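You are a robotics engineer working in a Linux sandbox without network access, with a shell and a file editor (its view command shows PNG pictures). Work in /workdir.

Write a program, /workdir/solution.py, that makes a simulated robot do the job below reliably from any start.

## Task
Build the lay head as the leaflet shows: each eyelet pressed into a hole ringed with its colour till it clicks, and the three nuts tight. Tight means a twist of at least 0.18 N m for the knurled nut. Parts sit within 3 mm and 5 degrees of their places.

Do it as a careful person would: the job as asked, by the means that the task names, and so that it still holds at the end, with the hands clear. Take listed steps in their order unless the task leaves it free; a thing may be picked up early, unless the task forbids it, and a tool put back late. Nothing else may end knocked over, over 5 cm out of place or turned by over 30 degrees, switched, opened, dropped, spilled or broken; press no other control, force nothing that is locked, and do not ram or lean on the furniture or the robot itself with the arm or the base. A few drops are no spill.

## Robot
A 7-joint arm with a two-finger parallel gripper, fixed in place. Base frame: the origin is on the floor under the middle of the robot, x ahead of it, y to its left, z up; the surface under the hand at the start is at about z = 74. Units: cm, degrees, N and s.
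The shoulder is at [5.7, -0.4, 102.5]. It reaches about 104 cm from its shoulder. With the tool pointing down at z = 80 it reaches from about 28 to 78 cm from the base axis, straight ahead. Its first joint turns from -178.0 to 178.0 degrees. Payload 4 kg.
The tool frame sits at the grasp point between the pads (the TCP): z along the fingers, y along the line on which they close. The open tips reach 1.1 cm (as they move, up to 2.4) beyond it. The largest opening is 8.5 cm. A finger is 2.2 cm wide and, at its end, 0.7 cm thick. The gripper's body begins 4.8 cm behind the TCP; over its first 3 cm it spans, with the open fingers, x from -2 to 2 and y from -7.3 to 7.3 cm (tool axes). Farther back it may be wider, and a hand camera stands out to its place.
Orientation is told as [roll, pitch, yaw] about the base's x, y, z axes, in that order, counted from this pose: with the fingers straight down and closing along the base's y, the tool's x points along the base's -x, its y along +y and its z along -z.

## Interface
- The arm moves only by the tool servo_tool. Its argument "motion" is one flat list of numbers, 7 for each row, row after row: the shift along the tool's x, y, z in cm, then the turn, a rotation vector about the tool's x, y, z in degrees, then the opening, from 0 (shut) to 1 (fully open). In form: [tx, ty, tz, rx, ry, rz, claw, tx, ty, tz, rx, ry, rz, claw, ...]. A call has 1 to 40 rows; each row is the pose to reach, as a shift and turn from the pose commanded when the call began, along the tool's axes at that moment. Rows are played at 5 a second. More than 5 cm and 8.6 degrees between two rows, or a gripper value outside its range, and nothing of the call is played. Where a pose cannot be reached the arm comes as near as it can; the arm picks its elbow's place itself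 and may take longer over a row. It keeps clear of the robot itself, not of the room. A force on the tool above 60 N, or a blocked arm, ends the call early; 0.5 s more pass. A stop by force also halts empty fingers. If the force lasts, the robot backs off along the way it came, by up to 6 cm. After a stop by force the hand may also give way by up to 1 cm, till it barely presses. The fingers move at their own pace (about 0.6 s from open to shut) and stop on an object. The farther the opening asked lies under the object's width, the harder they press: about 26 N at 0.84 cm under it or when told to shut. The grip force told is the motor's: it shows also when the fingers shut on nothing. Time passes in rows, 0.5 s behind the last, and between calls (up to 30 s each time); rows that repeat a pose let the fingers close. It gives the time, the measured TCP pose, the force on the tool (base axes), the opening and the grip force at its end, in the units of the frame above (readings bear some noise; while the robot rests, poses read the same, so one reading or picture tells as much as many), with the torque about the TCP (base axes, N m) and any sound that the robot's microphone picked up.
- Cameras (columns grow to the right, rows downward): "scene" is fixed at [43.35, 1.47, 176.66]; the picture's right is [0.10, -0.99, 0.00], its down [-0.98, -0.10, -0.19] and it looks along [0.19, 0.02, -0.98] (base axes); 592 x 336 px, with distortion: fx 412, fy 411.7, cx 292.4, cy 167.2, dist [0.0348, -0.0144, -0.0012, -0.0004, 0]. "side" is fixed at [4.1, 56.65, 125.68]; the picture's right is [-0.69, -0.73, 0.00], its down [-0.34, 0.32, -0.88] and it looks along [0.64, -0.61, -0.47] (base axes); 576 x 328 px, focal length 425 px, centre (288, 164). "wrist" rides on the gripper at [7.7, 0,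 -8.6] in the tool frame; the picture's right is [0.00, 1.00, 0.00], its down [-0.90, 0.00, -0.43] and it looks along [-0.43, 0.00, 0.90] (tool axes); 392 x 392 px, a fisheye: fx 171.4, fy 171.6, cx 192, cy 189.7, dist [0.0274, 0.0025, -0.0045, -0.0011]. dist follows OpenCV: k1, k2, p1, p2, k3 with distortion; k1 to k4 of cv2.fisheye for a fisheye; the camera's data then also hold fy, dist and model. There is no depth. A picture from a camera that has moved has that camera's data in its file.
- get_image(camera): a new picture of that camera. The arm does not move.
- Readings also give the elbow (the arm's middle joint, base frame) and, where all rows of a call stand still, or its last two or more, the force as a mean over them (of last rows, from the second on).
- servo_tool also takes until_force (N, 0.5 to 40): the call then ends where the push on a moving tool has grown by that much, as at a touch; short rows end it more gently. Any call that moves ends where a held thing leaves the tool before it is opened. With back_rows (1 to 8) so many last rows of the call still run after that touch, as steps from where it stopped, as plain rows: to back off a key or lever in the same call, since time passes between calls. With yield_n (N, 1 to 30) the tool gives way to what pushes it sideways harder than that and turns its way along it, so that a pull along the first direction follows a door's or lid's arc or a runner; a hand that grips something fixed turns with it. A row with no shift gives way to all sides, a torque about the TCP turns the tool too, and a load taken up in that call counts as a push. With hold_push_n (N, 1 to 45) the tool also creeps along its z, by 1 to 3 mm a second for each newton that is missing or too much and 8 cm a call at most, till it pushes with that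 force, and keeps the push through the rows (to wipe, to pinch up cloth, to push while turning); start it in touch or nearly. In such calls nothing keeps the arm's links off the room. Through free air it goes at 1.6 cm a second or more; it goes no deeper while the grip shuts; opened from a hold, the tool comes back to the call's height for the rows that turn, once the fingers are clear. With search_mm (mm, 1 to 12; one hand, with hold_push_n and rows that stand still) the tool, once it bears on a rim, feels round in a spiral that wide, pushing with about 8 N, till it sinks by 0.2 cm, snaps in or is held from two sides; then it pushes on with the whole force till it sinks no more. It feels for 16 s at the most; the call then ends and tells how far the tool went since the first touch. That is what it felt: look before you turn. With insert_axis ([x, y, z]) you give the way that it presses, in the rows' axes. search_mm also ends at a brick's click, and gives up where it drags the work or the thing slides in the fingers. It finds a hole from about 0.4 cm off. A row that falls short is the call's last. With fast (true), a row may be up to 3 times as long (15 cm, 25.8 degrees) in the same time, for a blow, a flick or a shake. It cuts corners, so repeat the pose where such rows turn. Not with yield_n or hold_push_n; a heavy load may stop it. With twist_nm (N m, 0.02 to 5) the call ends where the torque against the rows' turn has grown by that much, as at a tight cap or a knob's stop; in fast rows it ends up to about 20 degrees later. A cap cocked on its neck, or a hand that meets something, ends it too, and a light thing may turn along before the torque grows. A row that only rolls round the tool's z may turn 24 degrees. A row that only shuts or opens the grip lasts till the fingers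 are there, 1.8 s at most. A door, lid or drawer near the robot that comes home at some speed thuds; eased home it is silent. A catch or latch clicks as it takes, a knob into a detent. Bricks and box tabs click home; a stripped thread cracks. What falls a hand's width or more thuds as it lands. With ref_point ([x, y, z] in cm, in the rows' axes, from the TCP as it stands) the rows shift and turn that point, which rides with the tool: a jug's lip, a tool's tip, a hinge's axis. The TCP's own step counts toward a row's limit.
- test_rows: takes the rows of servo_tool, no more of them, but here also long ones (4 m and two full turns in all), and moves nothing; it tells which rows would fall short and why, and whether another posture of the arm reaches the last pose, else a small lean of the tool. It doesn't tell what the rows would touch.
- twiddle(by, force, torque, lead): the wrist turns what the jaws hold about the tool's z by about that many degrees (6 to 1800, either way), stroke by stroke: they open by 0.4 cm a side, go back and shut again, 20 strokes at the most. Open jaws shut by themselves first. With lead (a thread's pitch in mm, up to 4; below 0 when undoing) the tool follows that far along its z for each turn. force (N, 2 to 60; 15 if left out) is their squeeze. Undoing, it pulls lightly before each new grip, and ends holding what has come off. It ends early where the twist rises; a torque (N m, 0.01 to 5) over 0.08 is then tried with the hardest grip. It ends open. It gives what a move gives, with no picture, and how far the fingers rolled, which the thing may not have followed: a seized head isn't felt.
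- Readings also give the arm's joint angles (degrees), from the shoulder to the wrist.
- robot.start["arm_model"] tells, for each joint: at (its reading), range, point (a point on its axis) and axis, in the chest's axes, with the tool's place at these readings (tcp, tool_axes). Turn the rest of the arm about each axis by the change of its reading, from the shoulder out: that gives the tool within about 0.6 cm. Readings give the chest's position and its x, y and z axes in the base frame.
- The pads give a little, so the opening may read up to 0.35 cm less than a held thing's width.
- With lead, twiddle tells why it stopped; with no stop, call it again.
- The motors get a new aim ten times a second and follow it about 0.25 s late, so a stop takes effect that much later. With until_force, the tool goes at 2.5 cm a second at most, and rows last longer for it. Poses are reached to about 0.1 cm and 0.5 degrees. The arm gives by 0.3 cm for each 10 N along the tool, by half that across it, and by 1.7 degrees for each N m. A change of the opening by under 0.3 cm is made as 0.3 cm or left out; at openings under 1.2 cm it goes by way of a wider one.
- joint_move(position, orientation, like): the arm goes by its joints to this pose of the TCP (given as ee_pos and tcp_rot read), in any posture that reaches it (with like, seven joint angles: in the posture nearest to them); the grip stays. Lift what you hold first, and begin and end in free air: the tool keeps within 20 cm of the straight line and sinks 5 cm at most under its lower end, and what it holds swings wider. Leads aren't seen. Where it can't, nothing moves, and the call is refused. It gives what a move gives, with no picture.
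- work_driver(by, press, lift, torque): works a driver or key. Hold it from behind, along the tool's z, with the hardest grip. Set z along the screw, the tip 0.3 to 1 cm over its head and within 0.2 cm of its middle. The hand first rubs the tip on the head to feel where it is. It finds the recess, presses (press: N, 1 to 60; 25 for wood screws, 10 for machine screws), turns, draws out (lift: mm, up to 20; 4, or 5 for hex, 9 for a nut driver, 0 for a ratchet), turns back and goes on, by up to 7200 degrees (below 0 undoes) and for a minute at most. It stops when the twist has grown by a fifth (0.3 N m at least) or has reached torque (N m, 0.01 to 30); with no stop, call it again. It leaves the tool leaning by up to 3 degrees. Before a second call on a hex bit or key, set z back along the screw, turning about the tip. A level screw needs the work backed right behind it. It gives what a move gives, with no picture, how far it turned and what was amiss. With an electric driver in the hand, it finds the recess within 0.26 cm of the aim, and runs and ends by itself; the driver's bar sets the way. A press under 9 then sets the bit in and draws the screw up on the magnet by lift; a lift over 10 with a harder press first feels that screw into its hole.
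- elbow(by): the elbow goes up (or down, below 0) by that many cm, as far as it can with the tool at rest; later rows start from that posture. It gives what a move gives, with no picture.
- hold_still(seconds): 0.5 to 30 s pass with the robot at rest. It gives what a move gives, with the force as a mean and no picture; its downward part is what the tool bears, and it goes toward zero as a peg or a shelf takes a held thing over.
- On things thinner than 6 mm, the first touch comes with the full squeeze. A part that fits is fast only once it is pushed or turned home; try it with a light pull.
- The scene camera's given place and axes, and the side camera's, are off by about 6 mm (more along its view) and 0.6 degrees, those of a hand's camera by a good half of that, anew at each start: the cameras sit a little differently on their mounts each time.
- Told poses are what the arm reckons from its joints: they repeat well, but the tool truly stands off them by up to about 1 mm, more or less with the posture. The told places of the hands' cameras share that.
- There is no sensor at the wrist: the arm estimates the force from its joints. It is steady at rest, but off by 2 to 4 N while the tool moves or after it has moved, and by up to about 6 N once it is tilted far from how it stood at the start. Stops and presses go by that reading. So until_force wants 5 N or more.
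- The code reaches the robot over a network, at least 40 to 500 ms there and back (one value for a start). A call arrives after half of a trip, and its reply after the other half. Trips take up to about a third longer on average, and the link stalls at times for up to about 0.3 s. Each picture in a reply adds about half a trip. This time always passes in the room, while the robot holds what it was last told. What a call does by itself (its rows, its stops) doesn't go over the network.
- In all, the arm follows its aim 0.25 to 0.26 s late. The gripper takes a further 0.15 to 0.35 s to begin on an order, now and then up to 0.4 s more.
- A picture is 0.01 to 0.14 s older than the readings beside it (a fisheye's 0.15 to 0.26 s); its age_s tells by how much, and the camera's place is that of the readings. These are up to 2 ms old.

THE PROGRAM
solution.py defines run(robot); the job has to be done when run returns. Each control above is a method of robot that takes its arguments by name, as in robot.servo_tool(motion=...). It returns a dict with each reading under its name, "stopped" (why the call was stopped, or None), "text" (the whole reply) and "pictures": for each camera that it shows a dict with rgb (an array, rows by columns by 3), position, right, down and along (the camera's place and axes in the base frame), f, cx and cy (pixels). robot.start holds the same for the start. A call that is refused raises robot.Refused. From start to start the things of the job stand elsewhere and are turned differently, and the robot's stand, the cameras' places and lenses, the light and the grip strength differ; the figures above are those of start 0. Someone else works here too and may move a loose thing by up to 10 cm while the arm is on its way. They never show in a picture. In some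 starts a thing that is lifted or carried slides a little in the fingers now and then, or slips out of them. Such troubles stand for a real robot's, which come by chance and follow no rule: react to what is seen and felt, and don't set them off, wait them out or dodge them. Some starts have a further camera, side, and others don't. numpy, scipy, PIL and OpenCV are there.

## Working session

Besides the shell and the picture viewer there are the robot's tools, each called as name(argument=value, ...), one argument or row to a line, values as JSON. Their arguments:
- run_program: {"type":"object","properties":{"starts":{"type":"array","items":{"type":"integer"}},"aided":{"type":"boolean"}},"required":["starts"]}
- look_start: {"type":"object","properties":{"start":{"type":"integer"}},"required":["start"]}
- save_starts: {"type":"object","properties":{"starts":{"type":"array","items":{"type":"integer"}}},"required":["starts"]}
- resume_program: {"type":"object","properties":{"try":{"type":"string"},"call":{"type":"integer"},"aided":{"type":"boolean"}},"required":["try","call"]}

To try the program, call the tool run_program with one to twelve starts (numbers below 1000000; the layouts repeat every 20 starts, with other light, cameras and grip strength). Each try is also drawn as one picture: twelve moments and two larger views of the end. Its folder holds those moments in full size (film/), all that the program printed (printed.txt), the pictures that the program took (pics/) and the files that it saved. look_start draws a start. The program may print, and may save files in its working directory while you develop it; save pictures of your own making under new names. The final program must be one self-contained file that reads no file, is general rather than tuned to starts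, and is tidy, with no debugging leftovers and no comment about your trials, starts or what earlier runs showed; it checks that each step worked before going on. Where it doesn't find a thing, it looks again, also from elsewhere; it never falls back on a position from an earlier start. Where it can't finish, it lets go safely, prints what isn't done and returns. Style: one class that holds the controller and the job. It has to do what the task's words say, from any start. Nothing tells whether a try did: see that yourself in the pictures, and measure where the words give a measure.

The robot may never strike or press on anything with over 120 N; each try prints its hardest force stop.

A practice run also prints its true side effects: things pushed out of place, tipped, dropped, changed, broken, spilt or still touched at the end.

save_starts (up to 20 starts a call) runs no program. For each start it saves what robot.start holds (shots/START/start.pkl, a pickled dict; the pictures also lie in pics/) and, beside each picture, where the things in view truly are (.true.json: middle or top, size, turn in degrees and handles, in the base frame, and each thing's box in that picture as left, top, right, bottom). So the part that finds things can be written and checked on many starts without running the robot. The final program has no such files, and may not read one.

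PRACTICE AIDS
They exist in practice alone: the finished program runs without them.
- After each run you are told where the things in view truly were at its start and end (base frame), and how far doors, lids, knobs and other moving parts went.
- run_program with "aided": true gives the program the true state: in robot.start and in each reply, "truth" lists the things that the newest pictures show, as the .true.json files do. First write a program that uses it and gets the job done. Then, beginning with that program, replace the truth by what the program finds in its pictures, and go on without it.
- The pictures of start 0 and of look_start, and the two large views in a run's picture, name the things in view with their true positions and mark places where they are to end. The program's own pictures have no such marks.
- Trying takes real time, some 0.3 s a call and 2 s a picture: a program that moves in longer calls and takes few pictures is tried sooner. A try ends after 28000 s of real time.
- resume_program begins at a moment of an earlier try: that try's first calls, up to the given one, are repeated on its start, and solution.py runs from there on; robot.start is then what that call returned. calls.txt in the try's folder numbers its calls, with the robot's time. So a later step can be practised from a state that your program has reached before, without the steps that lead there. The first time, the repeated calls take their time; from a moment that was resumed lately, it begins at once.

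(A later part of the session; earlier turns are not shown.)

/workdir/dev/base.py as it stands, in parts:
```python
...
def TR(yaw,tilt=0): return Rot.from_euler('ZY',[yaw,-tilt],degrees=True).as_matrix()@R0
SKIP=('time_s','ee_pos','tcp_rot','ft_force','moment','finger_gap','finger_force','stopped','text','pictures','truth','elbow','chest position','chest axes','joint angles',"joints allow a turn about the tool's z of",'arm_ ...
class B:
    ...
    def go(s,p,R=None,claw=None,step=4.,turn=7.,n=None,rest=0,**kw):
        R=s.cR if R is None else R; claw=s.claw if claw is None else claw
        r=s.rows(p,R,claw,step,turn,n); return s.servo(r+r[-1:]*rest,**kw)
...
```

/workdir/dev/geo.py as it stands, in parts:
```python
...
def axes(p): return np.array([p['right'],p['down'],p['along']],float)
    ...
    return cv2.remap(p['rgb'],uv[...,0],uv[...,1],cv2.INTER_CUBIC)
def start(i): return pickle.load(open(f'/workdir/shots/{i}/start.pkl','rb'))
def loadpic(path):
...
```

View /tmp/a.png

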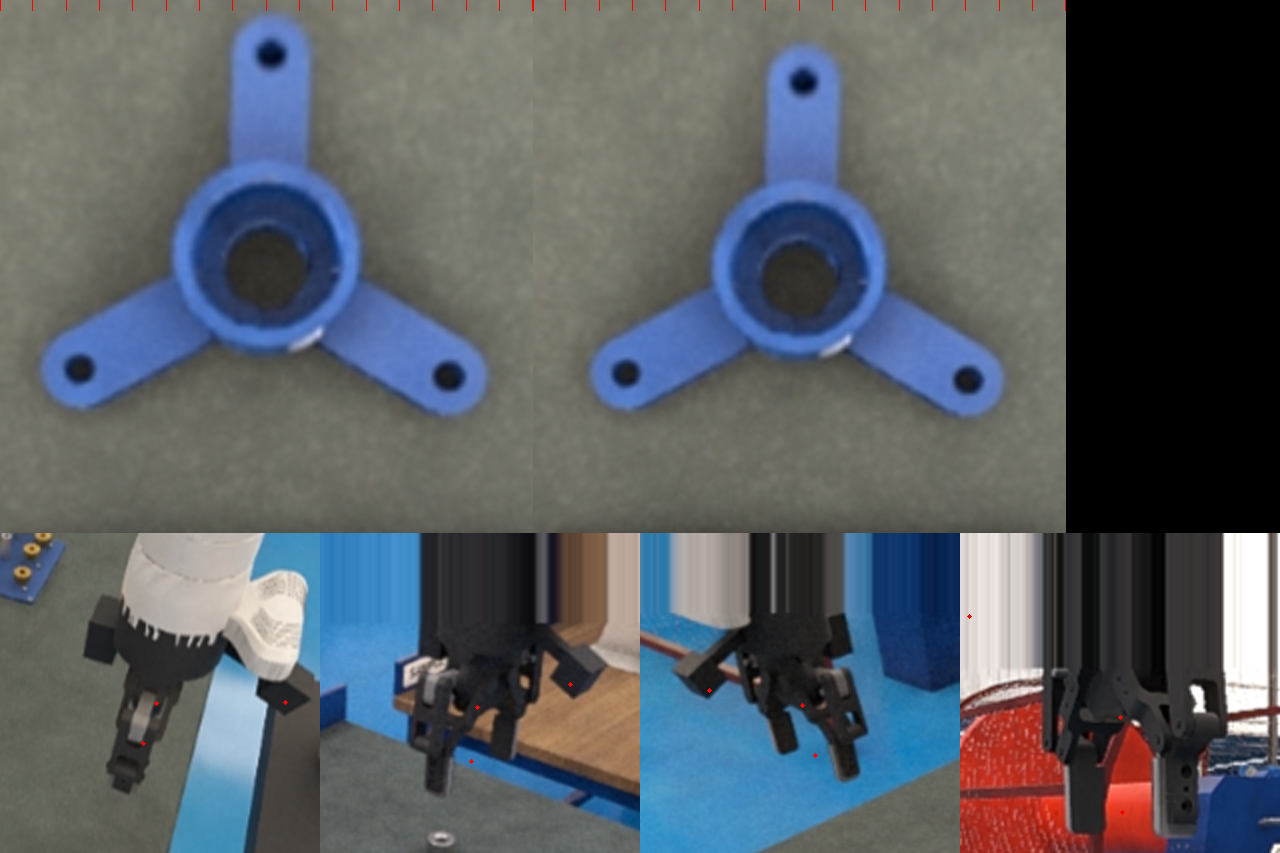

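```bash
cd /workdir/dev; cat > p1_head.py <<'E'
"""Builds the lay head: eyelets, spacers, die carrier, nuts and closing die, in the leaflet's order.

All places come from the wrist camera, whose mount is first calibrated on the lay plate.
Units: cm, degrees, N. A pose is a pair (position, rotation matrix) in the base frame.
"""
from types import SimpleNamespace

import cv2
import numpy as np
from scipy.optimize import least_squares
from scipy.spatial.transform import Rotation

UP = np.array([0.0, 0.0, 1.0])
FINGERS_DOWN = np.diag([-1.0, 1.0, -1.0])

# The arm and its hand.
SHOULDER = np.array([6.0, 0.0, 102.5])
WRIST_TO_TCP = 30.95
EASY_REACH, FULL_REACH = 72.0, 73.2            # shoulder to wrist
WORK_POSTURE = [-35, 50, -80, 85, -130, -90, -40]   # wrist flipped, so joint 7 is mid-range
FULL_GAP, PAD_HALF_WIDTH = 8.5, 1.1
LENS = np.array([7.7, 0.0, -8.68])
LENS_AXES = np.array([[0.0, 1.0, 0.0], [-0.90259, 0.0, -0.43051], [-0.43051, 0.0, 0.90259]])

# The lay plate; its frame is in the middle of its top face, with x towards a stud.
PLATE_RADIUS, PLATE_HEIGHT = 11.0, 2.2
STUD_CIRCLE, STUD_RADIUS, STUD_HEIGHT = 6.4, 0.4, 6.5
STUDS = [(STUD_CIRCLE, a) for a in (0, 120, 240)]
HOLES = [(3.4, a) for a in (60, 180, 300)] + [(9.0, a) for a in range(20, 360, 40)]
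RING_RADII, RING_HALF_WIDTH = [1.5] * 3 + [1.25] * 9, 0.13
EYELET_TRAY, PARTS_TRAY = 1.6, 0.8             # their tops above the table
ARM_THICKNESS, ARM_HALF_WIDTH, CUP_FLOOR = 0.8, 1.15, 0.6

# The loose parts; a part's frame is in the middle of its top face. Each is a head (radius, depth)
# on a thinner stem; grip is how far the finger tips go down it, stored is its top above the table.
PARTS = {
    "pink": SimpleNamespace(radius=1.3, bore=0.63, head=0.8, stem=0.8, height=1.7, grip=0.7, stored=2.4),
    "white": SimpleNamespace(radius=1.05, bore=0.42, head=0.8, stem=0.6, height=1.7, grip=0.7, stored=2.4),
    "black": SimpleNamespace(radius=1.05, bore=0.42, head=0.8, stem=0.6, height=1.7, grip=0.7, stored=2.4),
    "spacer": SimpleNamespace(radius=0.8, bore=0.43, head=5.0, stem=0.8, height=5.0, grip=2.4, stored=5.8),
    "carrier": SimpleNamespace(radius=2.58, bore=2.06, head=1.4, stem=2.58, height=2.2, grip=1.25, stored=2.2),
    "nut": SimpleNamespace(radius=1.39, bore=0.46, head=1.35, stem=0.85, height=2.15, grip=1.25, stored=2.95),
    "die": SimpleNamespace(radius=2.0, bore=1.15, head=2.8, stem=2.0, height=2.8, grip=1.05, stored=2.8),
}
EYELETS = ("pink", "white", "black")

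TABLE_COLOUR = np.array([100.0, 104.0, 94.0])   # pictures are balanced to this
YELLOWNESS = np.array([0.5, 0.5, -1.0])
EDGE_STRENGTH = 4.5                             # grey levels per pixel


# ---------------------------------------------------------------- geometry

def turn(vector):
    return Rotation.from_rotvec(vector, degrees=True).as_matrix()


def polar(radius, angle, z=0.0):
    angle = np.radians(angle)
    return np.stack(np.broadcast_arrays(radius * np.cos(angle), radius * np.sin(angle), z), -1)


def hand_rotation(yaw, tilt=0.0):
    """Fingers down, tilted away from the camera about the closing line, then turned by yaw."""
    return turn([0, 0, yaw]) @ turn([0, -tilt, 0]) @ FINGERS_DOWN


def heading(rotation):
    return np.degrees(np.arctan2(rotation[1, 0], rotation[0, 0]))


def lean(rotation):
    return np.degrees(np.arccos(np.clip(rotation[2, 2], -1, 1)))


def apply(pose, points):
    return pose[0] + np.asarray(points, float) @ pose[1].T


def relative(pose, points):
    return (np.asarray(points, float) - pose[0]) @ pose[1]


def level_distance(a, b):
    return np.linalg.norm((np.asarray(a) - b)[..., :2], axis=-1)


def tip_length(gap):
    """How far the finger tips reach beyond the TCP at this opening."""
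    return np.interp(gap, [0, 1.7, 2.5, 3.83, 5.12, 6.8, 8.5], [2.37, 2.42, 2.37, 2.25, 2.06, 1.68, 1.06])


def reach(position, rotation):
    return np.linalg.norm(position - WRIST_TO_TCP * rotation[:, 2] - SHOULDER)


def hand_boxes(gap):
    """The hand as boxes (low corner, high corner) in the tool frame, for its half with y > 0."""
    half, tip = gap / 2, tip_length(gap)
    return np.array([
        [[-1.1, half, tip - 3.8], [1.1, half + 0.75, tip]],
        [[-0.9, half, tip - 4.0], [0.9, half + 1.55, tip - 0.5]],
        [[-2.0, max(half - 1.2, 0), -5.0], [2.0, half + 3.2, tip - 3.7]],
        [[-2.0, 0, -8.0], [2.0, 7.0, -4.0]],
        [[-4.2, 0, -16.0], [4.2, 5.0, -7.0]],
    ])


def hand_clearance(tool, gap, obstacles):
    """The least distance between the hand with its camera and spheres (x, y, z, radius)."""
    boxes = np.concatenate([hand_boxes(gap), [[[5.0, 0, -13.0], [11.0, 2.2, -7.6]]]])
    points = relative(tool, obstacles[:, :3])
    points[:, 1] = np.abs(points[:, 1])
    outside = np.maximum(np.maximum(boxes[:, None, 0] - points, points - boxes[:, None, 1]), 0)
    return (np.linalg.norm(outside, axis=-1) - obstacles[:, 3]).min()


def post(top, radius, height):
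    """Spheres that stand for an upright cylinder."""
    rim = polar(max(radius - 0.3, 0), np.arange(0, 360, 30))
    return np.array([[*(top + point - depth * UP), 0.3]
                     for depth in np.arange(0.3, max(height, 0.4), 0.7) for point in rim])

E
cat > p2_vision.py <<'E'

# ---------------------------------------------------------------- pictures

def make_view(picture, tool, gap, mount):
    """A colour-balanced wrist picture with its gradients and the pose it was taken from."""
    image = picture["rgb"].astype(np.float32)
    pixels = image[20:200, 40:-40].reshape(-1, 3)
    high, low = pixels.max(1), pixels.min(1)
    dull = pixels[(high - low < 0.3 * high) & (high > 35) & (high < 200)]
    if len(dull) > 500:
        image *= (TABLE_COLOUR / np.median(dull, 0)).astype(np.float32)
    smooth = cv2.GaussianBlur(image, (0, 0), 0.6)
    view = SimpleNamespace(image=image, tool=tool, gap=gap, dist=np.array(picture["dist"]),
                           focal=np.array([picture["f"], picture["fy"]]),
                           centre=np.array([picture["cx"], picture["cy"]]),
                           gradient=[cv2.Scharr(smooth, -1, *d, scale=1 / 32) for d in ((1, 0), (0, 1))])
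    set_mount(view, mount)
    return view


def set_mount(view, mount):
    """Places the lens; mount is its shift and turn from the nominal place, in the tool frame."""
    view.eye = apply(view.tool, LENS + mount[:3])
    view.axes = LENS_AXES @ turn(mount[3:]).T @ view.tool[1].T


def project(view, points):
    local = (np.asarray(points, float) - view.eye) @ view.axes.T
    across = np.hypot(local[..., 0], local[..., 1]) + 1e-9
    angle = np.arctan2(across, local[..., 2])
    bent = angle * np.polyval([*view.dist[::-1], 1.0], np.minimum(angle, 1.4) ** 2)
    return local[..., :2] * (bent / across)[..., None] * view.focal + view.centre


def sample(image, pixels):
    grid = pixels.reshape(-1, pixels.shape[-2], 2).astype(np.float32)
    values = cv2.remap(image, grid, None, cv2.INTER_CUBIC, borderMode=cv2.BORDER_REPLICATE)
    return values.reshape(*pixels.shape[:-1], -1)


def in_sight(view, points):
    """Which points lie within the picture and are not hidden by the hand."""
    ray = points - view.eye
    seen = ray @ view.axes[2] > 0.5 * np.linalg.norm(ray, axis=-1)
    eye, ray = relative(view.tool, view.eye), ray @ view.tool[1] + 1e-9
    for side in ([1, 1, 1], [1, -1, 1]):
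        for box in hand_boxes(view.gap) * side:
            first, second = (box[0] - eye) / ray, (box[1] - eye) / ray
            enter, leave = np.minimum(first, second).max(-1), np.maximum(first, second).min(-1)
            seen &= (enter > leave) | (enter > 1) | (leave < 0)
    return seen


def colour_at(view, points):
    """The median colour at those of the points that are in sight."""
    seen = in_sight(view, points)
    if seen.sum() < 3:
        return np.full(3, np.nan)
    return np.median(sample(view.image, project(view, points[seen])), 0)


def ring_colour(view, centre, radius):
    return colour_at(view, centre + polar(radius, np.arange(0, 360, 15)))


def looks_like(kind, colour):
    red, green, blue = np.moveaxis(colour, -1, 0)
    neutral = (blue < 1.3 * red + 5) & (red < 1.3 * blue + 5)
    if kind in ("plate", "nut"):
        return (red > 1.45 * blue) & (green > 1.2 * blue) & (red > 70)
    if kind in ("carrier", "tray"):
        return (blue > 1.45 * red) & (blue > 1.15 * green)
    if kind == "pink":
        return (red > 1.18 * green) & (blue > 0.8 * green) & (red > 110)
    if kind == "white":
        return neutral & (green > 150)
    if kind == "black":
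        return (blue < 1.45 * red + 5) & (red < 1.3 * blue + 5) & (green < 115)
    return neutral & (green > 60)


def plan_view(view, z, step):
    """The picture as seen from above on the level z: (image, places, which are in sight)."""
    half = 1.25 * (view.eye[2] - z)
    axis = np.arange(-half, half, step)
    places = np.stack(np.meshgrid(view.eye[0] + axis, view.eye[1] + axis, [z], indexing="ij"), -1)[:, :, 0]
    seen = in_sight(view, places[::4, ::4]).repeat(4, 0).repeat(4, 1)[:len(axis), :len(axis)]
    return sample(view.image, project(view, places)), places, seen


def find_circles(view, radii, z, least=0.3):
    """The centres of concentric level circles at height z, the clearest first, with their scores."""
    step = max(0.1, radii[0] / 22)
    image, places, seen = plan_view(view, z, step)
    pixel = (view.eye[2] - z) / view.focal[0] / step
    image = cv2.GaussianBlur(image, (0, 0), max(0.6 * pixel, 0.7))
    gx, gy = (cv2.Scharr(image, -1, *d, scale=max(pixel, 1) / 32) for d in ((0, 1), (1, 0)))
    weight = seen / ((gx * gx + gy * gy).sum(-1) + (1.5 * EDGE_STRENGTH) ** 2)
    field = [(gx * gx - gy * gy).sum(-1) * weight, 2 * (gx * gy).sum(-1) * weight]
    size = int(radii[0] / step) + 3
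    x, y = np.mgrid[-size:size + 1, -size:size + 1]
    rings = sum(np.exp(-2 * (np.hypot(x, y) - radius / step) ** 2) for radius in radii)
    doubled = 2 * np.arctan2(y, x)
    score = sum(cv2.filter2D(part, -1, rings * wave(doubled) / rings.sum(), borderType=cv2.BORDER_CONSTANT)
                for part, wave in zip(field, (np.cos, np.sin)))
    peaks = (score >= cv2.dilate(score, np.ones((size, size)))) & (score > least) & seen
    order = np.argsort(-score[peaks])
    return list(zip(places[peaks][order], score[peaks][order]))


# ---------------------------------------------------------------- edge models
# A model is (edges, solids). An edge point is a row: place, tangent, outward normal, and the colour
# weights of a signal that rises outwards (zero: any change of colour). A solid is an upright
# cylinder (x, y, bottom, top, radius) that may hide edges.

def circle(centre, radius, signal=(0, 0, 0), angles=None):
    if angles is None:
        angles = np.linspace(0, 360, int(np.clip(32 * radius, 20, 120)), endpoint=False)
    outward = polar(1.0, angles)
    return np.hstack([centre + radius * outward, polar(1.0, angles + 90), outward,
                      np.tile(signal, (len(angles), 1))])


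def line(start, end, outward, count):
    along = (end - start) / np.linalg.norm(end - start)
    return np.hstack([np.linspace(start, end, count), np.tile([*along, *outward, 0, 0, 0], (count, 1))])


def part_model(kind, eye):
    """The edges of a loose part, for a lens at eye in the part's frame."""
    part = PARTS[kind]
    edges = [circle(0 * UP, part.radius), circle(0 * UP, part.bore)]
    solids = [(0, 0, -part.head, 0, part.radius), (0, 0, -part.height, -part.head, part.stem)]
    if kind == "carrier":
        for _, angle in STUDS:
            hole, side = polar(STUD_CIRCLE, angle, -part.head), polar(1.0, angle + 90)
            edges += [circle(hole, 0.43), circle(hole, ARM_HALF_WIDTH, angles=angle + np.linspace(-90, 90, 13))]
            edges += [line(polar(3.0, angle, -part.head) + s * ARM_HALF_WIDTH * side,
                           hole + s * ARM_HALF_WIDTH * side, s * side, 12) for s in (-1, 1)]
        return np.vstack(edges), solids
    edges.append(circle(-part.head * UP, part.radius))
    distance = np.hypot(*eye[:2])
    if distance > 2 * part.radius:
        for sign in (-1, 1):
            side = polar(1.0, np.degrees(np.arctan2(eye[1], eye[0]) + sign * np.arccos(part.radius / distance)))
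            edges.append(line(part.radius * side, part.radius * side - part.head * UP, side, 2 + int(3 * part.head)))
    return np.vstack(edges), solids


def plate_model(eye, filled, solids):
    """The plate's rim and painted rings, and the heads of the eyelets in the filled holes."""
    rim = circle(0 * UP, PLATE_RADIUS, -YELLOWNESS)
    edges = [rim[((eye - rim[:, :3]) * rim[:, 6:9]).sum(1) < 0.5]]
    for index, (hole, radius) in enumerate(zip(HOLES, RING_RADII)):
        centre = polar(*hole)
        edges.append(circle(centre, radius + RING_HALF_WIDTH, YELLOWNESS))
        if index in filled:
            part = PARTS[filled[index]]
            top = circle(centre + part.head * UP, part.radius, YELLOWNESS)
            behind = eye + (top[:, :3] - eye) * eye[2] / (eye[2] - part.head)
            edges.append(top[level_distance(behind, centre) > radius + RING_HALF_WIDTH + 0.05])
            solids = solids + [(*centre[:2], 0, part.head, part.radius + 0.15)]
        else:
            edges.append(circle(centre, radius - RING_HALF_WIDTH, -YELLOWNESS))
    return np.vstack(edges), solids


def hidden(points, eye, solids):
    """Which points have one of the solids between them and the eye."""
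    x, y, bottom, top, radius = np.array(solids, float).T[:, :, None]
    ray = eye - points + 1e-9
    low, high = (bottom + 0.03 - points[:, 2]) / ray[:, 2], (top - 0.03 - points[:, 2]) / ray[:, 2]
    enter, leave = np.maximum(np.minimum(low, high), 0), np.minimum(np.maximum(low, high), 1)
    dx, dy = points[:, 0] - x, points[:, 1] - y
    nearest = np.clip(-(dx * ray[:, 0] + dy * ray[:, 1]) / (ray[:, :2] ** 2).sum(1), enter, leave)
    return ((enter < leave) & (np.hypot(dx + nearest * ray[:, 0], dy + nearest * ray[:, 1]) < radius - 0.03)).any(0)


def visible_edges(view, model, pose):
    """The model's edge points in sight, with their pixels and their normals in the picture."""
    eye = relative(pose, view.eye)
    edges, solids = model(eye)
    edges = edges[~hidden(edges[:, :3], eye, solids) & in_sight(view, apply(pose, edges[:, :3]))]
    pixels, along, outward = (project(view, apply(pose, edges[:, :3] + 0.01 * shift))
                              for shift in (0, edges[:, 3:6], edges[:, 6:9]))
    normals = (along - pixels)[:, ::-1] * [1, -1]
    normals *= np.where(((outward - pixels) * normals).sum(1) < 0, -1, 1)[:, None]
    return edges, pixels, normals / (np.linalg.norm(normals, axis=1, keepdims=True) + 1e-12)


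def edge_response(view, edges, normals, pixels):
    """How strongly the picture changes across each edge point, at a row of pixels for each."""
    change = sum(sample(view.gradient[i], pixels) * normals[:, i, None, None] for i in (0, 1))
    signal = edges[:, None, 9:]
    return np.where(signal.any(-1), (change * signal).sum(-1), np.linalg.norm(change, axis=-1))


def match_edges(view, edges, pixels, normals, span):
    """The nearest clear edge across each point: its offset in pixels, and whether there is one."""
    offsets = np.arange(-span - 0.25, span + 0.26, 0.25)
    response = edge_response(view, edges, normals, pixels[:, None] + offsets[:, None] * normals[:, None])
    before, middle, after = response[:, :-2], response[:, 1:-1], response[:, 2:]
    peaks = (middle >= before) & (middle > after) & (middle > EDGE_STRENGTH)
    merit = peaks * np.sqrt(np.abs(middle)) * np.exp(-(offsets[1:-1] / span) ** 2)
    best = np.arange(len(edges)), merit.argmax(1)
    fraction = 0.5 * (before - after)[best] / np.minimum((before - 2 * middle + after)[best], -1e-6)
    return offsets[1:-1][best[1]] + 0.25 * np.clip(fraction, -1, 1), peaks[best]


def fit_edges(view, model, pose, freedom, search=0):
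    """Moves a model onto the picture's edges; freedom is how far (x, y, z, three turns) may plausibly go.

    With search, it first looks that many pixels around. The result holds the pose and, as quality,
    the share of the visible edge points that lie on an edge.
    """
    freedom = np.array(freedom, float)
    free, change = freedom > 0, np.zeros(6)

    def posed(values):
        change[free] = values
        return pose[0] + change[:3], turn(change[3:]) @ pose[1]

    def solve(values, points, normals, targets, scale):
        def residuals(trial):
            miss = ((project(view, apply(posed(trial), points)) - targets) * normals).sum(1) / scale
            return np.r_[np.sign(miss) * np.sqrt(np.log1p(miss ** 2)), trial / freedom[free]]
        return least_squares(residuals, values, max_nfev=12).x

    values = np.zeros(free.sum())
    fit = SimpleNamespace(pose=pose, quality=0.0, count=0)
    for span in ([None] if search else []) + [2.0, 1.5, 1.0, 0.75]:
        edges, pixels, normals = visible_edges(view, model, posed(values))
        if len(edges) < 15:
            return fit
        if span is None:
            shifts = np.mgrid[-search:search + 0.1:0.7, -search:search + 0.1:0.7].reshape(2, -1).T
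            response = edge_response(view, edges, normals, pixels[:, None] + shifts)
            score = np.sqrt(np.clip(response, 0, 8 * EDGE_STRENGTH)).mean(0)
            values = solve(values, edges[:, :3], normals, pixels + shifts[score.argmax()], 2.0)
            continue
        offsets, found = match_edges(view, edges, pixels, normals, span)
        fit.points, fit.normals = edges[found, :3], normals[found]
        fit.targets = (pixels + offsets[:, None] * normals)[found]
        values = solve(values, fit.points, fit.normals, fit.targets, 0.25 * span + 0.2)
    fit.pose, fit.quality, fit.count = posed(values), found.mean(), int(found.sum())
    return fit


def fit_part(view, kind, pose, freedom, search=0):
    return fit_edges(view, lambda eye: part_model(kind, eye), pose, freedom, search)


def carrier_heading(view, top):
    """Which way the carrier's arms point, and how much of them shows blue there."""
    angles = np.arange(-60, 60, 2.0)
    spokes = np.array([polar(r, angles + a + side, -PARTS["carrier"].head)
                       for _, a in STUDS for r in (4.0, 5.2) for side in (-8, 0, 8)]).swapaxes(0, 1)
    blue = looks_like("carrier", sample(view.image, project(view, top + spokes))).mean(1)
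    mean = np.angle((blue * np.exp(3j * np.radians(angles))).sum(), deg=True) / 3
    return mean, blue.max() - blue.min()


def find_parts(view, kind, z):
    """The fits of all upright parts of a kind whose top is at about z."""
    part, fits = PARTS[kind], []
    for top, _ in find_circles(view, (part.radius, part.bore), z)[:30]:
        if not looks_like(kind, ring_colour(view, top, (part.radius + part.bore) / 2)):
            continue
        yaw, arms = carrier_heading(view, top) if kind == "carrier" else (0, 1)
        if arms > 0.5:
            freedom = (1, 1, 0.05, 0, 0, 5 * (kind == "carrier"))
            fits.append(fit_part(view, kind, (top, turn([0, 0, yaw])), freedom, search=2))
    return sorted((fit for fit in fits if fit.quality > 0.55), key=lambda fit: -fit.quality)


def find_plate(view, z):
    """Rough poses of the plate, from its yellow disc and the pattern of its holes."""
    poses = []
    for centre, _ in find_circles(view, (PLATE_RADIUS,), z, least=0.15)[:3]:
        if looks_like("plate", ring_colour(view, centre, PLATE_RADIUS - 0.5)):
            angles = np.arange(-60, 60, 1.0)
            spots = np.array([polar(radius, angles + angle) + offset for radius, angle in HOLES
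                              for offset in polar(1.1, np.arange(0, 360, 45))]
                             + [polar(radius, angles + angle) for radius, angle in HOLES] * 4).swapaxes(0, 1)
            colours = sample(view.image, project(view, centre + spots))
            other = (~looks_like("plate", colours) & in_sight(view, centre + spots)).mean(1)
            best = angles[np.convolve(np.tile(other, 3), np.hanning(11), "same")[120:240].argmax()]
            poses += [(centre, turn([0, 0, (best + step + 60) % 120 - 60])) for step in (0, 40, 80)]
    return poses

E
cat > vt.py <<'E'
exec(open('/workdir/dev/p1_head.py').read()+open('/workdir/dev/p2_vision.py').read())
import pickle,time,glob,json
np.set_printoptions(suppress=True,precision=2,linewidth=200)
def load(f,mount=None):
    p=pickle.load(open(f,'rb'))
    v=make_view(p,(p['ee'],p['R']),p['gap'],p.get('mount') if mount is None else mount); v.raw=p; return v
def startview(i):
    s=pickle.load(open(f'/workdir/shots/{i}/start.pkl','rb'))
    return make_view(s['pictures']['wrist'],(np.array(s['ee_pos']),Rotation.from_euler('xyz',s['tcp_rot'],degrees=True).as_matrix()@FINGERS_DOWN),8.5,np.zeros(6))
def draw(view,items,centre=None,half=100,sc=3,label=''):
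    c=np.array([192,180.]) if centre is None else np.round(project(view,centre))
    im=cv2.getRectSubPix(np.clip(view.image,0,255).astype(np.uint8),(2*half+1,2*half+1),(float(c[0]),float(c[1])))
    im=cv2.resize(im,None,fx=sc,fy=sc,interpolation=cv2.INTER_CUBIC)
    for model,pose in items:
        e,px,n=visible_edges(view,model,pose)
        if not len(e): continue
        o,f=match_edges(view,e,px,n,0.75)
        for q,ok in zip((px-c+half+0.5)*sc-0.5,f): cv2.circle(im,tuple(np.round(q).astype(int)),0 if sc<4 else 1,(0,255,0) if ok else (255,0,0),-1)
    cv2.putText(im,label,(3,12),0,0.4,(255,255,255),1); return im
def sheet(ims,cols,out='/tmp/a.png'):
    while len(ims)%cols: ims.append(ims[0]*0)
    cv2.imwrite(out,np.vstack([np.hstack(ims[i:i+cols]) for i in range(0,len(ims),cols)])[...,::-1])
pm=lambda k:(lambda eye:part_model(k,eye))
studs=[(*polar(*s)[:2],0,6.5,0.6) for s in STUDS]
E
cat > t1.py <<'E'
from vt import *
he=np.array([-0.183,0.027,0.35,0.193,0.017,-0.077]); ims=[]
for n,kinds in [('eye09',EYELETS),('nut13',('spacer','nut','die','carrier')),('nut17',('carrier','die','spacer'))]:
    v=load(f'../runs/004_start0/{n}.pkl',he); it=[]
    for k in PARTS:
        t=time.time(); F=find_parts(v,k,74+PARTS[k].stored)
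        if F: print(n,k,round(time.time()-t,2),[(f.pose[0].round(2).tolist(),round(float(f.quality),2)) for f in F])
        it+=[(pm(k),f.pose) for f in F]
    ims.append(draw(v,it))
v=load('../runs/005_start0/after2.pkl',he); M=lambda eye:plate_model(eye,{1:'pink'},studs)
f=fit_edges(v,M,(np.array([63.4,4.6,76.2]),turn([0,0,-17])),(1,1,.1,0,0,3),search=4); print(f.pose[0],heading(f.pose[1]),f.quality,f.count); ims.append(draw(v,[(M,f.pose)]))
sheet(ims,2)
M=lambda eye:plate_model(eye,{},studs)
for i in range(20):
    v=startview(i); t=time.time(); F=[fit_edges(v,M,p,(1,1,.3,0,0,3),search=2) for p in find_plate(v,76.2)]
    tr=[t for t in json.load(open(f'../shots/{i}/pics/000_scene.true.json'))['things'] if t['name']=='lay plate']
    print(i,tr and (tr[0]['centre'][:2],tr[0]['yaw']+90),[(f.pose[0][:2].round(1).tolist(),round(heading(f.pose[1])),round(float(f.quality),2)) for f in F],round(time.time()-t,1))
E
python3 t1.py
```

```text
eye09 white 0.26 [([58.51, 29.39, 76.43], 1.0), ([58.51, 40.14, 76.4], 0.92), ([69.7, 29.41, 76.4], 0.92), ([69.69, 34.78, 76.4], 0.89), ([64.11, 24.03, 76.4], 0.87), ([64.05, 34.74, 76.43], 0.81)]
eye09 black 0.08 [([64.1, 29.36, 76.37], 0.91)]
eye09 nut 0.07 [([64.13, 14.46, 76.99], 0.65)]
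nut13 white 0.14 [([63.85, -19.93, 76.38], 0.72), ([63.88, -11.97, 76.39], 0.7), ([63.81, -28.09, 76.38], 0.61)]
nut13 spacer 0.15 [([61.96, -13.5, 79.77], 0.9), ([62.01, -26.51, 79.74], 0.83), ([61.96, -20.0, 79.79], 0.82)]
nut13 carrier 0.08 [([73.07, -20.04, 76.16], 0.99)]
nut13 nut 0.23 [([57.58, -20.6, 76.9], 0.88), ([55.49, -15.35, 76.9], 0.81), ([57.1, -25.04, 76.89], 0.8), ([54.98, 0.22, 76.97], 0.68), ([59.04, -4.12, 76.99], 0.66), ([64.93, -4.77, 76.96], 0.61)]
nut13 die 0.16 [([59.56, -32.52, 76.68], 0.93)]
nut17 black 0.08 [([72.59, -19.99, 76.45], 0.57)]
nut17 spacer 0.09 [([62.04, -20.03, 79.79], 0.64)]
nut17 carrier 0.08 [([73.06, -20.06, 76.17], 1.0)]
nut17 nut 0.13 [([70.39, -1.57, 76.99], 0.68), ([88.52, -13.44, 76.96], 0.6)]
[63.31  4.58 76.25] -16.504079772027943 0.9316546762589928 518
0 ([63.4, 4.6], -17.0) [([62.8, 4.7], -16, 0.38), ([62.9, 4.7], 23, 0.3), ([63.0, 4.6], -56, 0.32)] 0.2
1 ([69.8, 2.0], 2.0) [] 0.0
2 ([63.1, 6.0], 16.0) [([62.8, 5.7], 16, 0.41), ([62.9, 5.9], 55, 0.3), ([62.8, 5.8], -24, 0.31)] 0.3
3 ([64.1, 7.0], -3.0) [] 0.0
4 ([70.1, 4.4], -2.0) [([69.2, 5.1], -3, 0.29), ([69.6, 5.1], 37, 0.22), ([69.6, 5.1], -43, 0.21)] 0.3
5 ([61.5, 4.2], -18.0) [([62.1, 4.2], -20, 0.4), ([62.0, 4.1], 20, 0.28), ([62.0, 4.2], -60, 0.31)] 0.4
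6 ([62.4, 5.6], 3.0) [([61.9, 4.7], 4, 0.38), ([62.0, 5.1], 43, 0.3), ([61.9, 4.8], -36, 0.3)] 0.4
7 ([63.1, 6.4], 12.0) [([62.3, 6.6], -65, 0.22), ([62.3, 6.6], -26, 0.24), ([62.5, 6.7], 14, 0.37)] 0.4
8 ([64.6, 4.5], -23.0) [([64.0, 4.3], -20, 0.28), ([63.9, 4.3], 19, 0.21), ([64.0, 4.4], 59, 0.21)] 0.4
9 ([64.7, 3.1], 9.0) [([63.7, 2.8], 9, 0.38), ([63.8, 2.8], 47, 0.28), ([63.8, 2.8], -33, 0.28)] 0.3
10 ([62.4, 4.9], -23.0) [([62.0, 5.2], -23, 0.38), ([62.0, 5.2], 17, 0.27), ([62.0, 5.3], 57, 0.27)] 0.2
11 ([65.3, 5.5], -7.0) [([64.6, 4.8], -25, 0.13), ([65.1, 5.0], 13, 0.14), ([64.6, 4.8], 51, 0.14)] 0.3
12 ([63.4, 5.8], -20.0) [] 0.0
13 ([65.4, 2.9], -10.0) [([64.0, 0.1], -64, 0.25), ([64.4, 1.3], -19, 0.25), ([64.3, 0.3], 18, 0.24)] 0.2
14 ([64.6, 4.4], 0.0) [] 0.0
15 ([63.4, 2.8], -14.0) [([62.6, 2.7], -15, 0.35), ([62.7, 2.7], 24, 0.25), ([62.8, 2.7], -53, 0.27)] 0.2
16 ([62.0, 3.7], -7.0) [([61.8, 3.3], -7, 0.46), ([61.9, 3.3], 34, 0.31), ([61.9, 3.3], -46, 0.31)] 0.2
17 ([67.5, 6.6], 10.0) [([66.9, 6.8], 11, 0.35), ([67.0, 6.8], 51, 0.25), ([67.0, 6.8], -29, 0.26)] 0.2
18 ([68.7, 5.4], 7.0) [([67.9, 4.9], 7, 0.36), ([68.0, 4.8], 49, 0.27), ([67.9, 4.9], -33, 0.27)] 0.2
19 ([67.3, 6.9], 17.0) [([67.4, 6.7], -23, 0.25), ([67.0, 6.5], 15, 0.3), ([67.1, 6.5], 55, 0.24)] 0.2
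```

View /tmp/a.png

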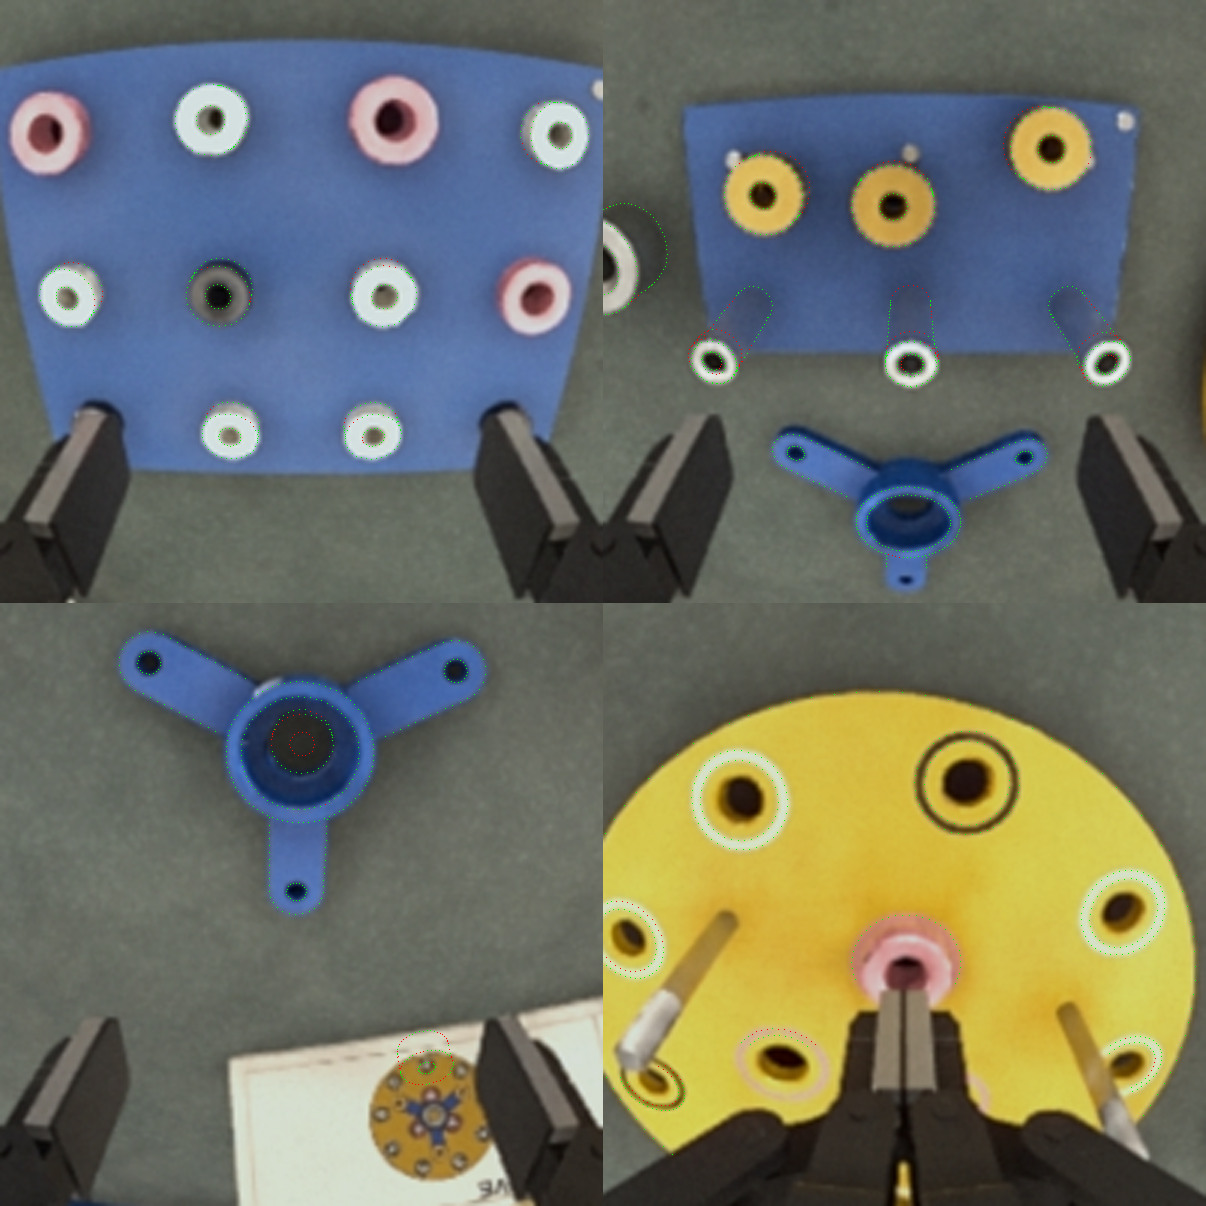

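```bash
cd /workdir && ls && ls dev runs && cat dev/p1_head.py
```

```text
dev
pics
runs
shots
solution.py
start0
dev:
ba0.py
base.py
geo.py
meas.py
meas2.py
p1_head.py
p2_vision.py
show.py
t1.py
vt.py

runs:
002_start0
003_start0
004_start0
005_start0
006_start0
"""Builds the lay head: eyelets, spacers, die carrier, nuts and closing die, in the leaflet's order.

All places come from the wrist camera, whose mount is first calibrated on the lay plate.
Units: cm, degrees, N. A pose is a pair (position, rotation matrix) in the base frame.
"""
from types import SimpleNamespace

import cv2
import numpy as np
from scipy.optimize import least_squares
from scipy.spatial.transform import Rotation

UP = np.array([0.0, 0.0, 1.0])
FINGERS_DOWN = np.diag([-1.0, 1.0, -1.0])

# The arm and its hand.
SHOULDER = np.array([6.0, 0.0, 102.5])
WRIST_TO_TCP = 30.95
EASY_REACH, FULL_REACH = 72.0, 73.2            # shoulder to wrist
WORK_POSTURE = [-35, 50, -80, 85, -130, -90, -40]   # wrist flipped, so joint 7 is mid-range
FULL_GAP, PAD_HALF_WIDTH = 8.5, 1.1
LENS = np.array([7.7, 0.0, -8.68])
LENS_AXES = np.array([[0.0, 1.0, 0.0], [-0.90259, 0.0, -0.43051], [-0.43051, 0.0, 0.90259]])

# The lay plate; its frame is in the middle of its top face, with x towards a stud.
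PLATE_RADIUS, PLATE_HEIGHT = 11.0, 2.2
STUD_CIRCLE, STUD_RADIUS, STUD_HEIGHT = 6.4, 0.4, 6.5
STUDS = [(STUD_CIRCLE, a) for a in (0, 120, 240)]
HOLES = [(3.4, a) for a in (60, 180, 300)] + [(9.0, a) for a in range(20, 360, 40)]
RING_RADII, RING_HALF_WIDTH = [1.5] * 3 + [1.25] * 9, 0.13
EYELET_TRAY, PARTS_TRAY = 1.6, 0.8             # their tops above the table
ARM_THICKNESS, ARM_HALF_WIDTH, CUP_FLOOR = 0.8, 1.15, 0.6

# The loose parts; a part's frame is in the middle of its top face. Each is a head (radius, depth)
# on a thinner stem; grip is how far the finger tips go down it, stored is its top above the table.
PARTS = {
    "pink": SimpleNamespace(radius=1.3, bore=0.63, head=0.8, stem=0.8, height=1.7, grip=0.7, stored=2.4),
    "white": SimpleNamespace(radius=1.05, bore=0.42, head=0.8, stem=0.6, height=1.7, grip=0.7, stored=2.4),
    "black": SimpleNamespace(radius=1.05, bore=0.42, head=0.8, stem=0.6, height=1.7, grip=0.7, stored=2.4),
    "spacer": SimpleNamespace(radius=0.8, bore=0.43, head=5.0, stem=0.8, height=5.0, grip=2.4, stored=5.8),
    "carrier": SimpleNamespace(radius=2.58, bore=2.06, head=1.4, stem=2.58, height=2.2, grip=1.25, stored=2.2),
    "nut": SimpleNamespace(radius=1.39, bore=0.46, head=1.35, stem=0.85, height=2.15, grip=1.25, stored=2.95),
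    "die": SimpleNamespace(radius=2.0, bore=1.15, head=2.8, stem=2.0, height=2.8, grip=1.05, stored=2.8),
}
EYELETS = ("pink", "white", "black")

TABLE_COLOUR = np.array([100.0, 104.0, 94.0])   # pictures are balanced to this
YELLOWNESS = np.array([0.5, 0.5, -1.0])
EDGE_STRENGTH = 4.5                             # grey levels per pixel


# ---------------------------------------------------------------- geometry

def turn(vector):
    return Rotation.from_rotvec(vector, degrees=True).as_matrix()


def polar(radius, angle, z=0.0):
    angle = np.radians(angle)
    return np.stack(np.broadcast_arrays(radius * np.cos(angle), radius * np.sin(angle), z), -1)


def hand_rotation(yaw, tilt=0.0):
    """Fingers down, tilted away from the camera about the closing line, then turned by yaw."""
    return turn([0, 0, yaw]) @ turn([0, -tilt, 0]) @ FINGERS_DOWN


def heading(rotation):
    return np.degrees(np.arctan2(rotation[1, 0], rotation[0, 0]))


def lean(rotation):
    return np.degrees(np.arccos(np.clip(rotation[2, 2], -1, 1)))


def apply(pose, points):
    return pose[0] + np.asarray(points, float) @ pose[1].T


def relative(pose, points):
    return (np.asarray(points, float) - pose[0]) @ pose[1]


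def level_distance(a, b):
    return np.linalg.norm((np.asarray(a) - b)[..., :2], axis=-1)


def tip_length(gap):
    """How far the finger tips reach beyond the TCP at this opening."""
    return np.interp(gap, [0, 1.7, 2.5, 3.83, 5.12, 6.8, 8.5], [2.37, 2.42, 2.37, 2.25, 2.06, 1.68, 1.06])


def reach(position, rotation):
    return np.linalg.norm(position - WRIST_TO_TCP * rotation[:, 2] - SHOULDER)


def hand_boxes(gap):
    """The hand as boxes (low corner, high corner) in the tool frame, for its half with y > 0."""
    half, tip = gap / 2, tip_length(gap)
    return np.array([
        [[-1.1, half, tip - 3.8], [1.1, half + 0.75, tip]],
        [[-0.9, half, tip - 4.0], [0.9, half + 1.55, tip - 0.5]],
        [[-2.0, max(half - 1.2, 0), -5.0], [2.0, half + 3.2, tip - 3.7]],
        [[-2.0, 0, -8.0], [2.0, 7.0, -4.0]],
        [[-4.2, 0, -16.0], [4.2, 5.0, -7.0]],
    ])


def hand_clearance(tool, gap, obstacles):
    """The least distance between the hand with its camera and spheres (x, y, z, radius)."""
    boxes = np.concatenate([hand_boxes(gap), [[[5.0, 0, -13.0], [11.0, 2.2, -7.6]]]])
    points = relative(tool, obstacles[:, :3])
    points[:, 1] = np.abs(points[:, 1])
    outside = np.maximum(np.maximum(boxes[:, None, 0] - points, points - boxes[:, None, 1]), 0)
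    return (np.linalg.norm(outside, axis=-1) - obstacles[:, 3]).min()


def post(top, radius, height):
    """Spheres that stand for an upright cylinder."""
    rim = polar(max(radius - 0.3, 0), np.arange(0, 360, 30))
    return np.array([[*(top + point - depth * UP), 0.3]
                     for depth in np.arange(0.3, max(height, 0.4), 0.7) for point in rim])
```

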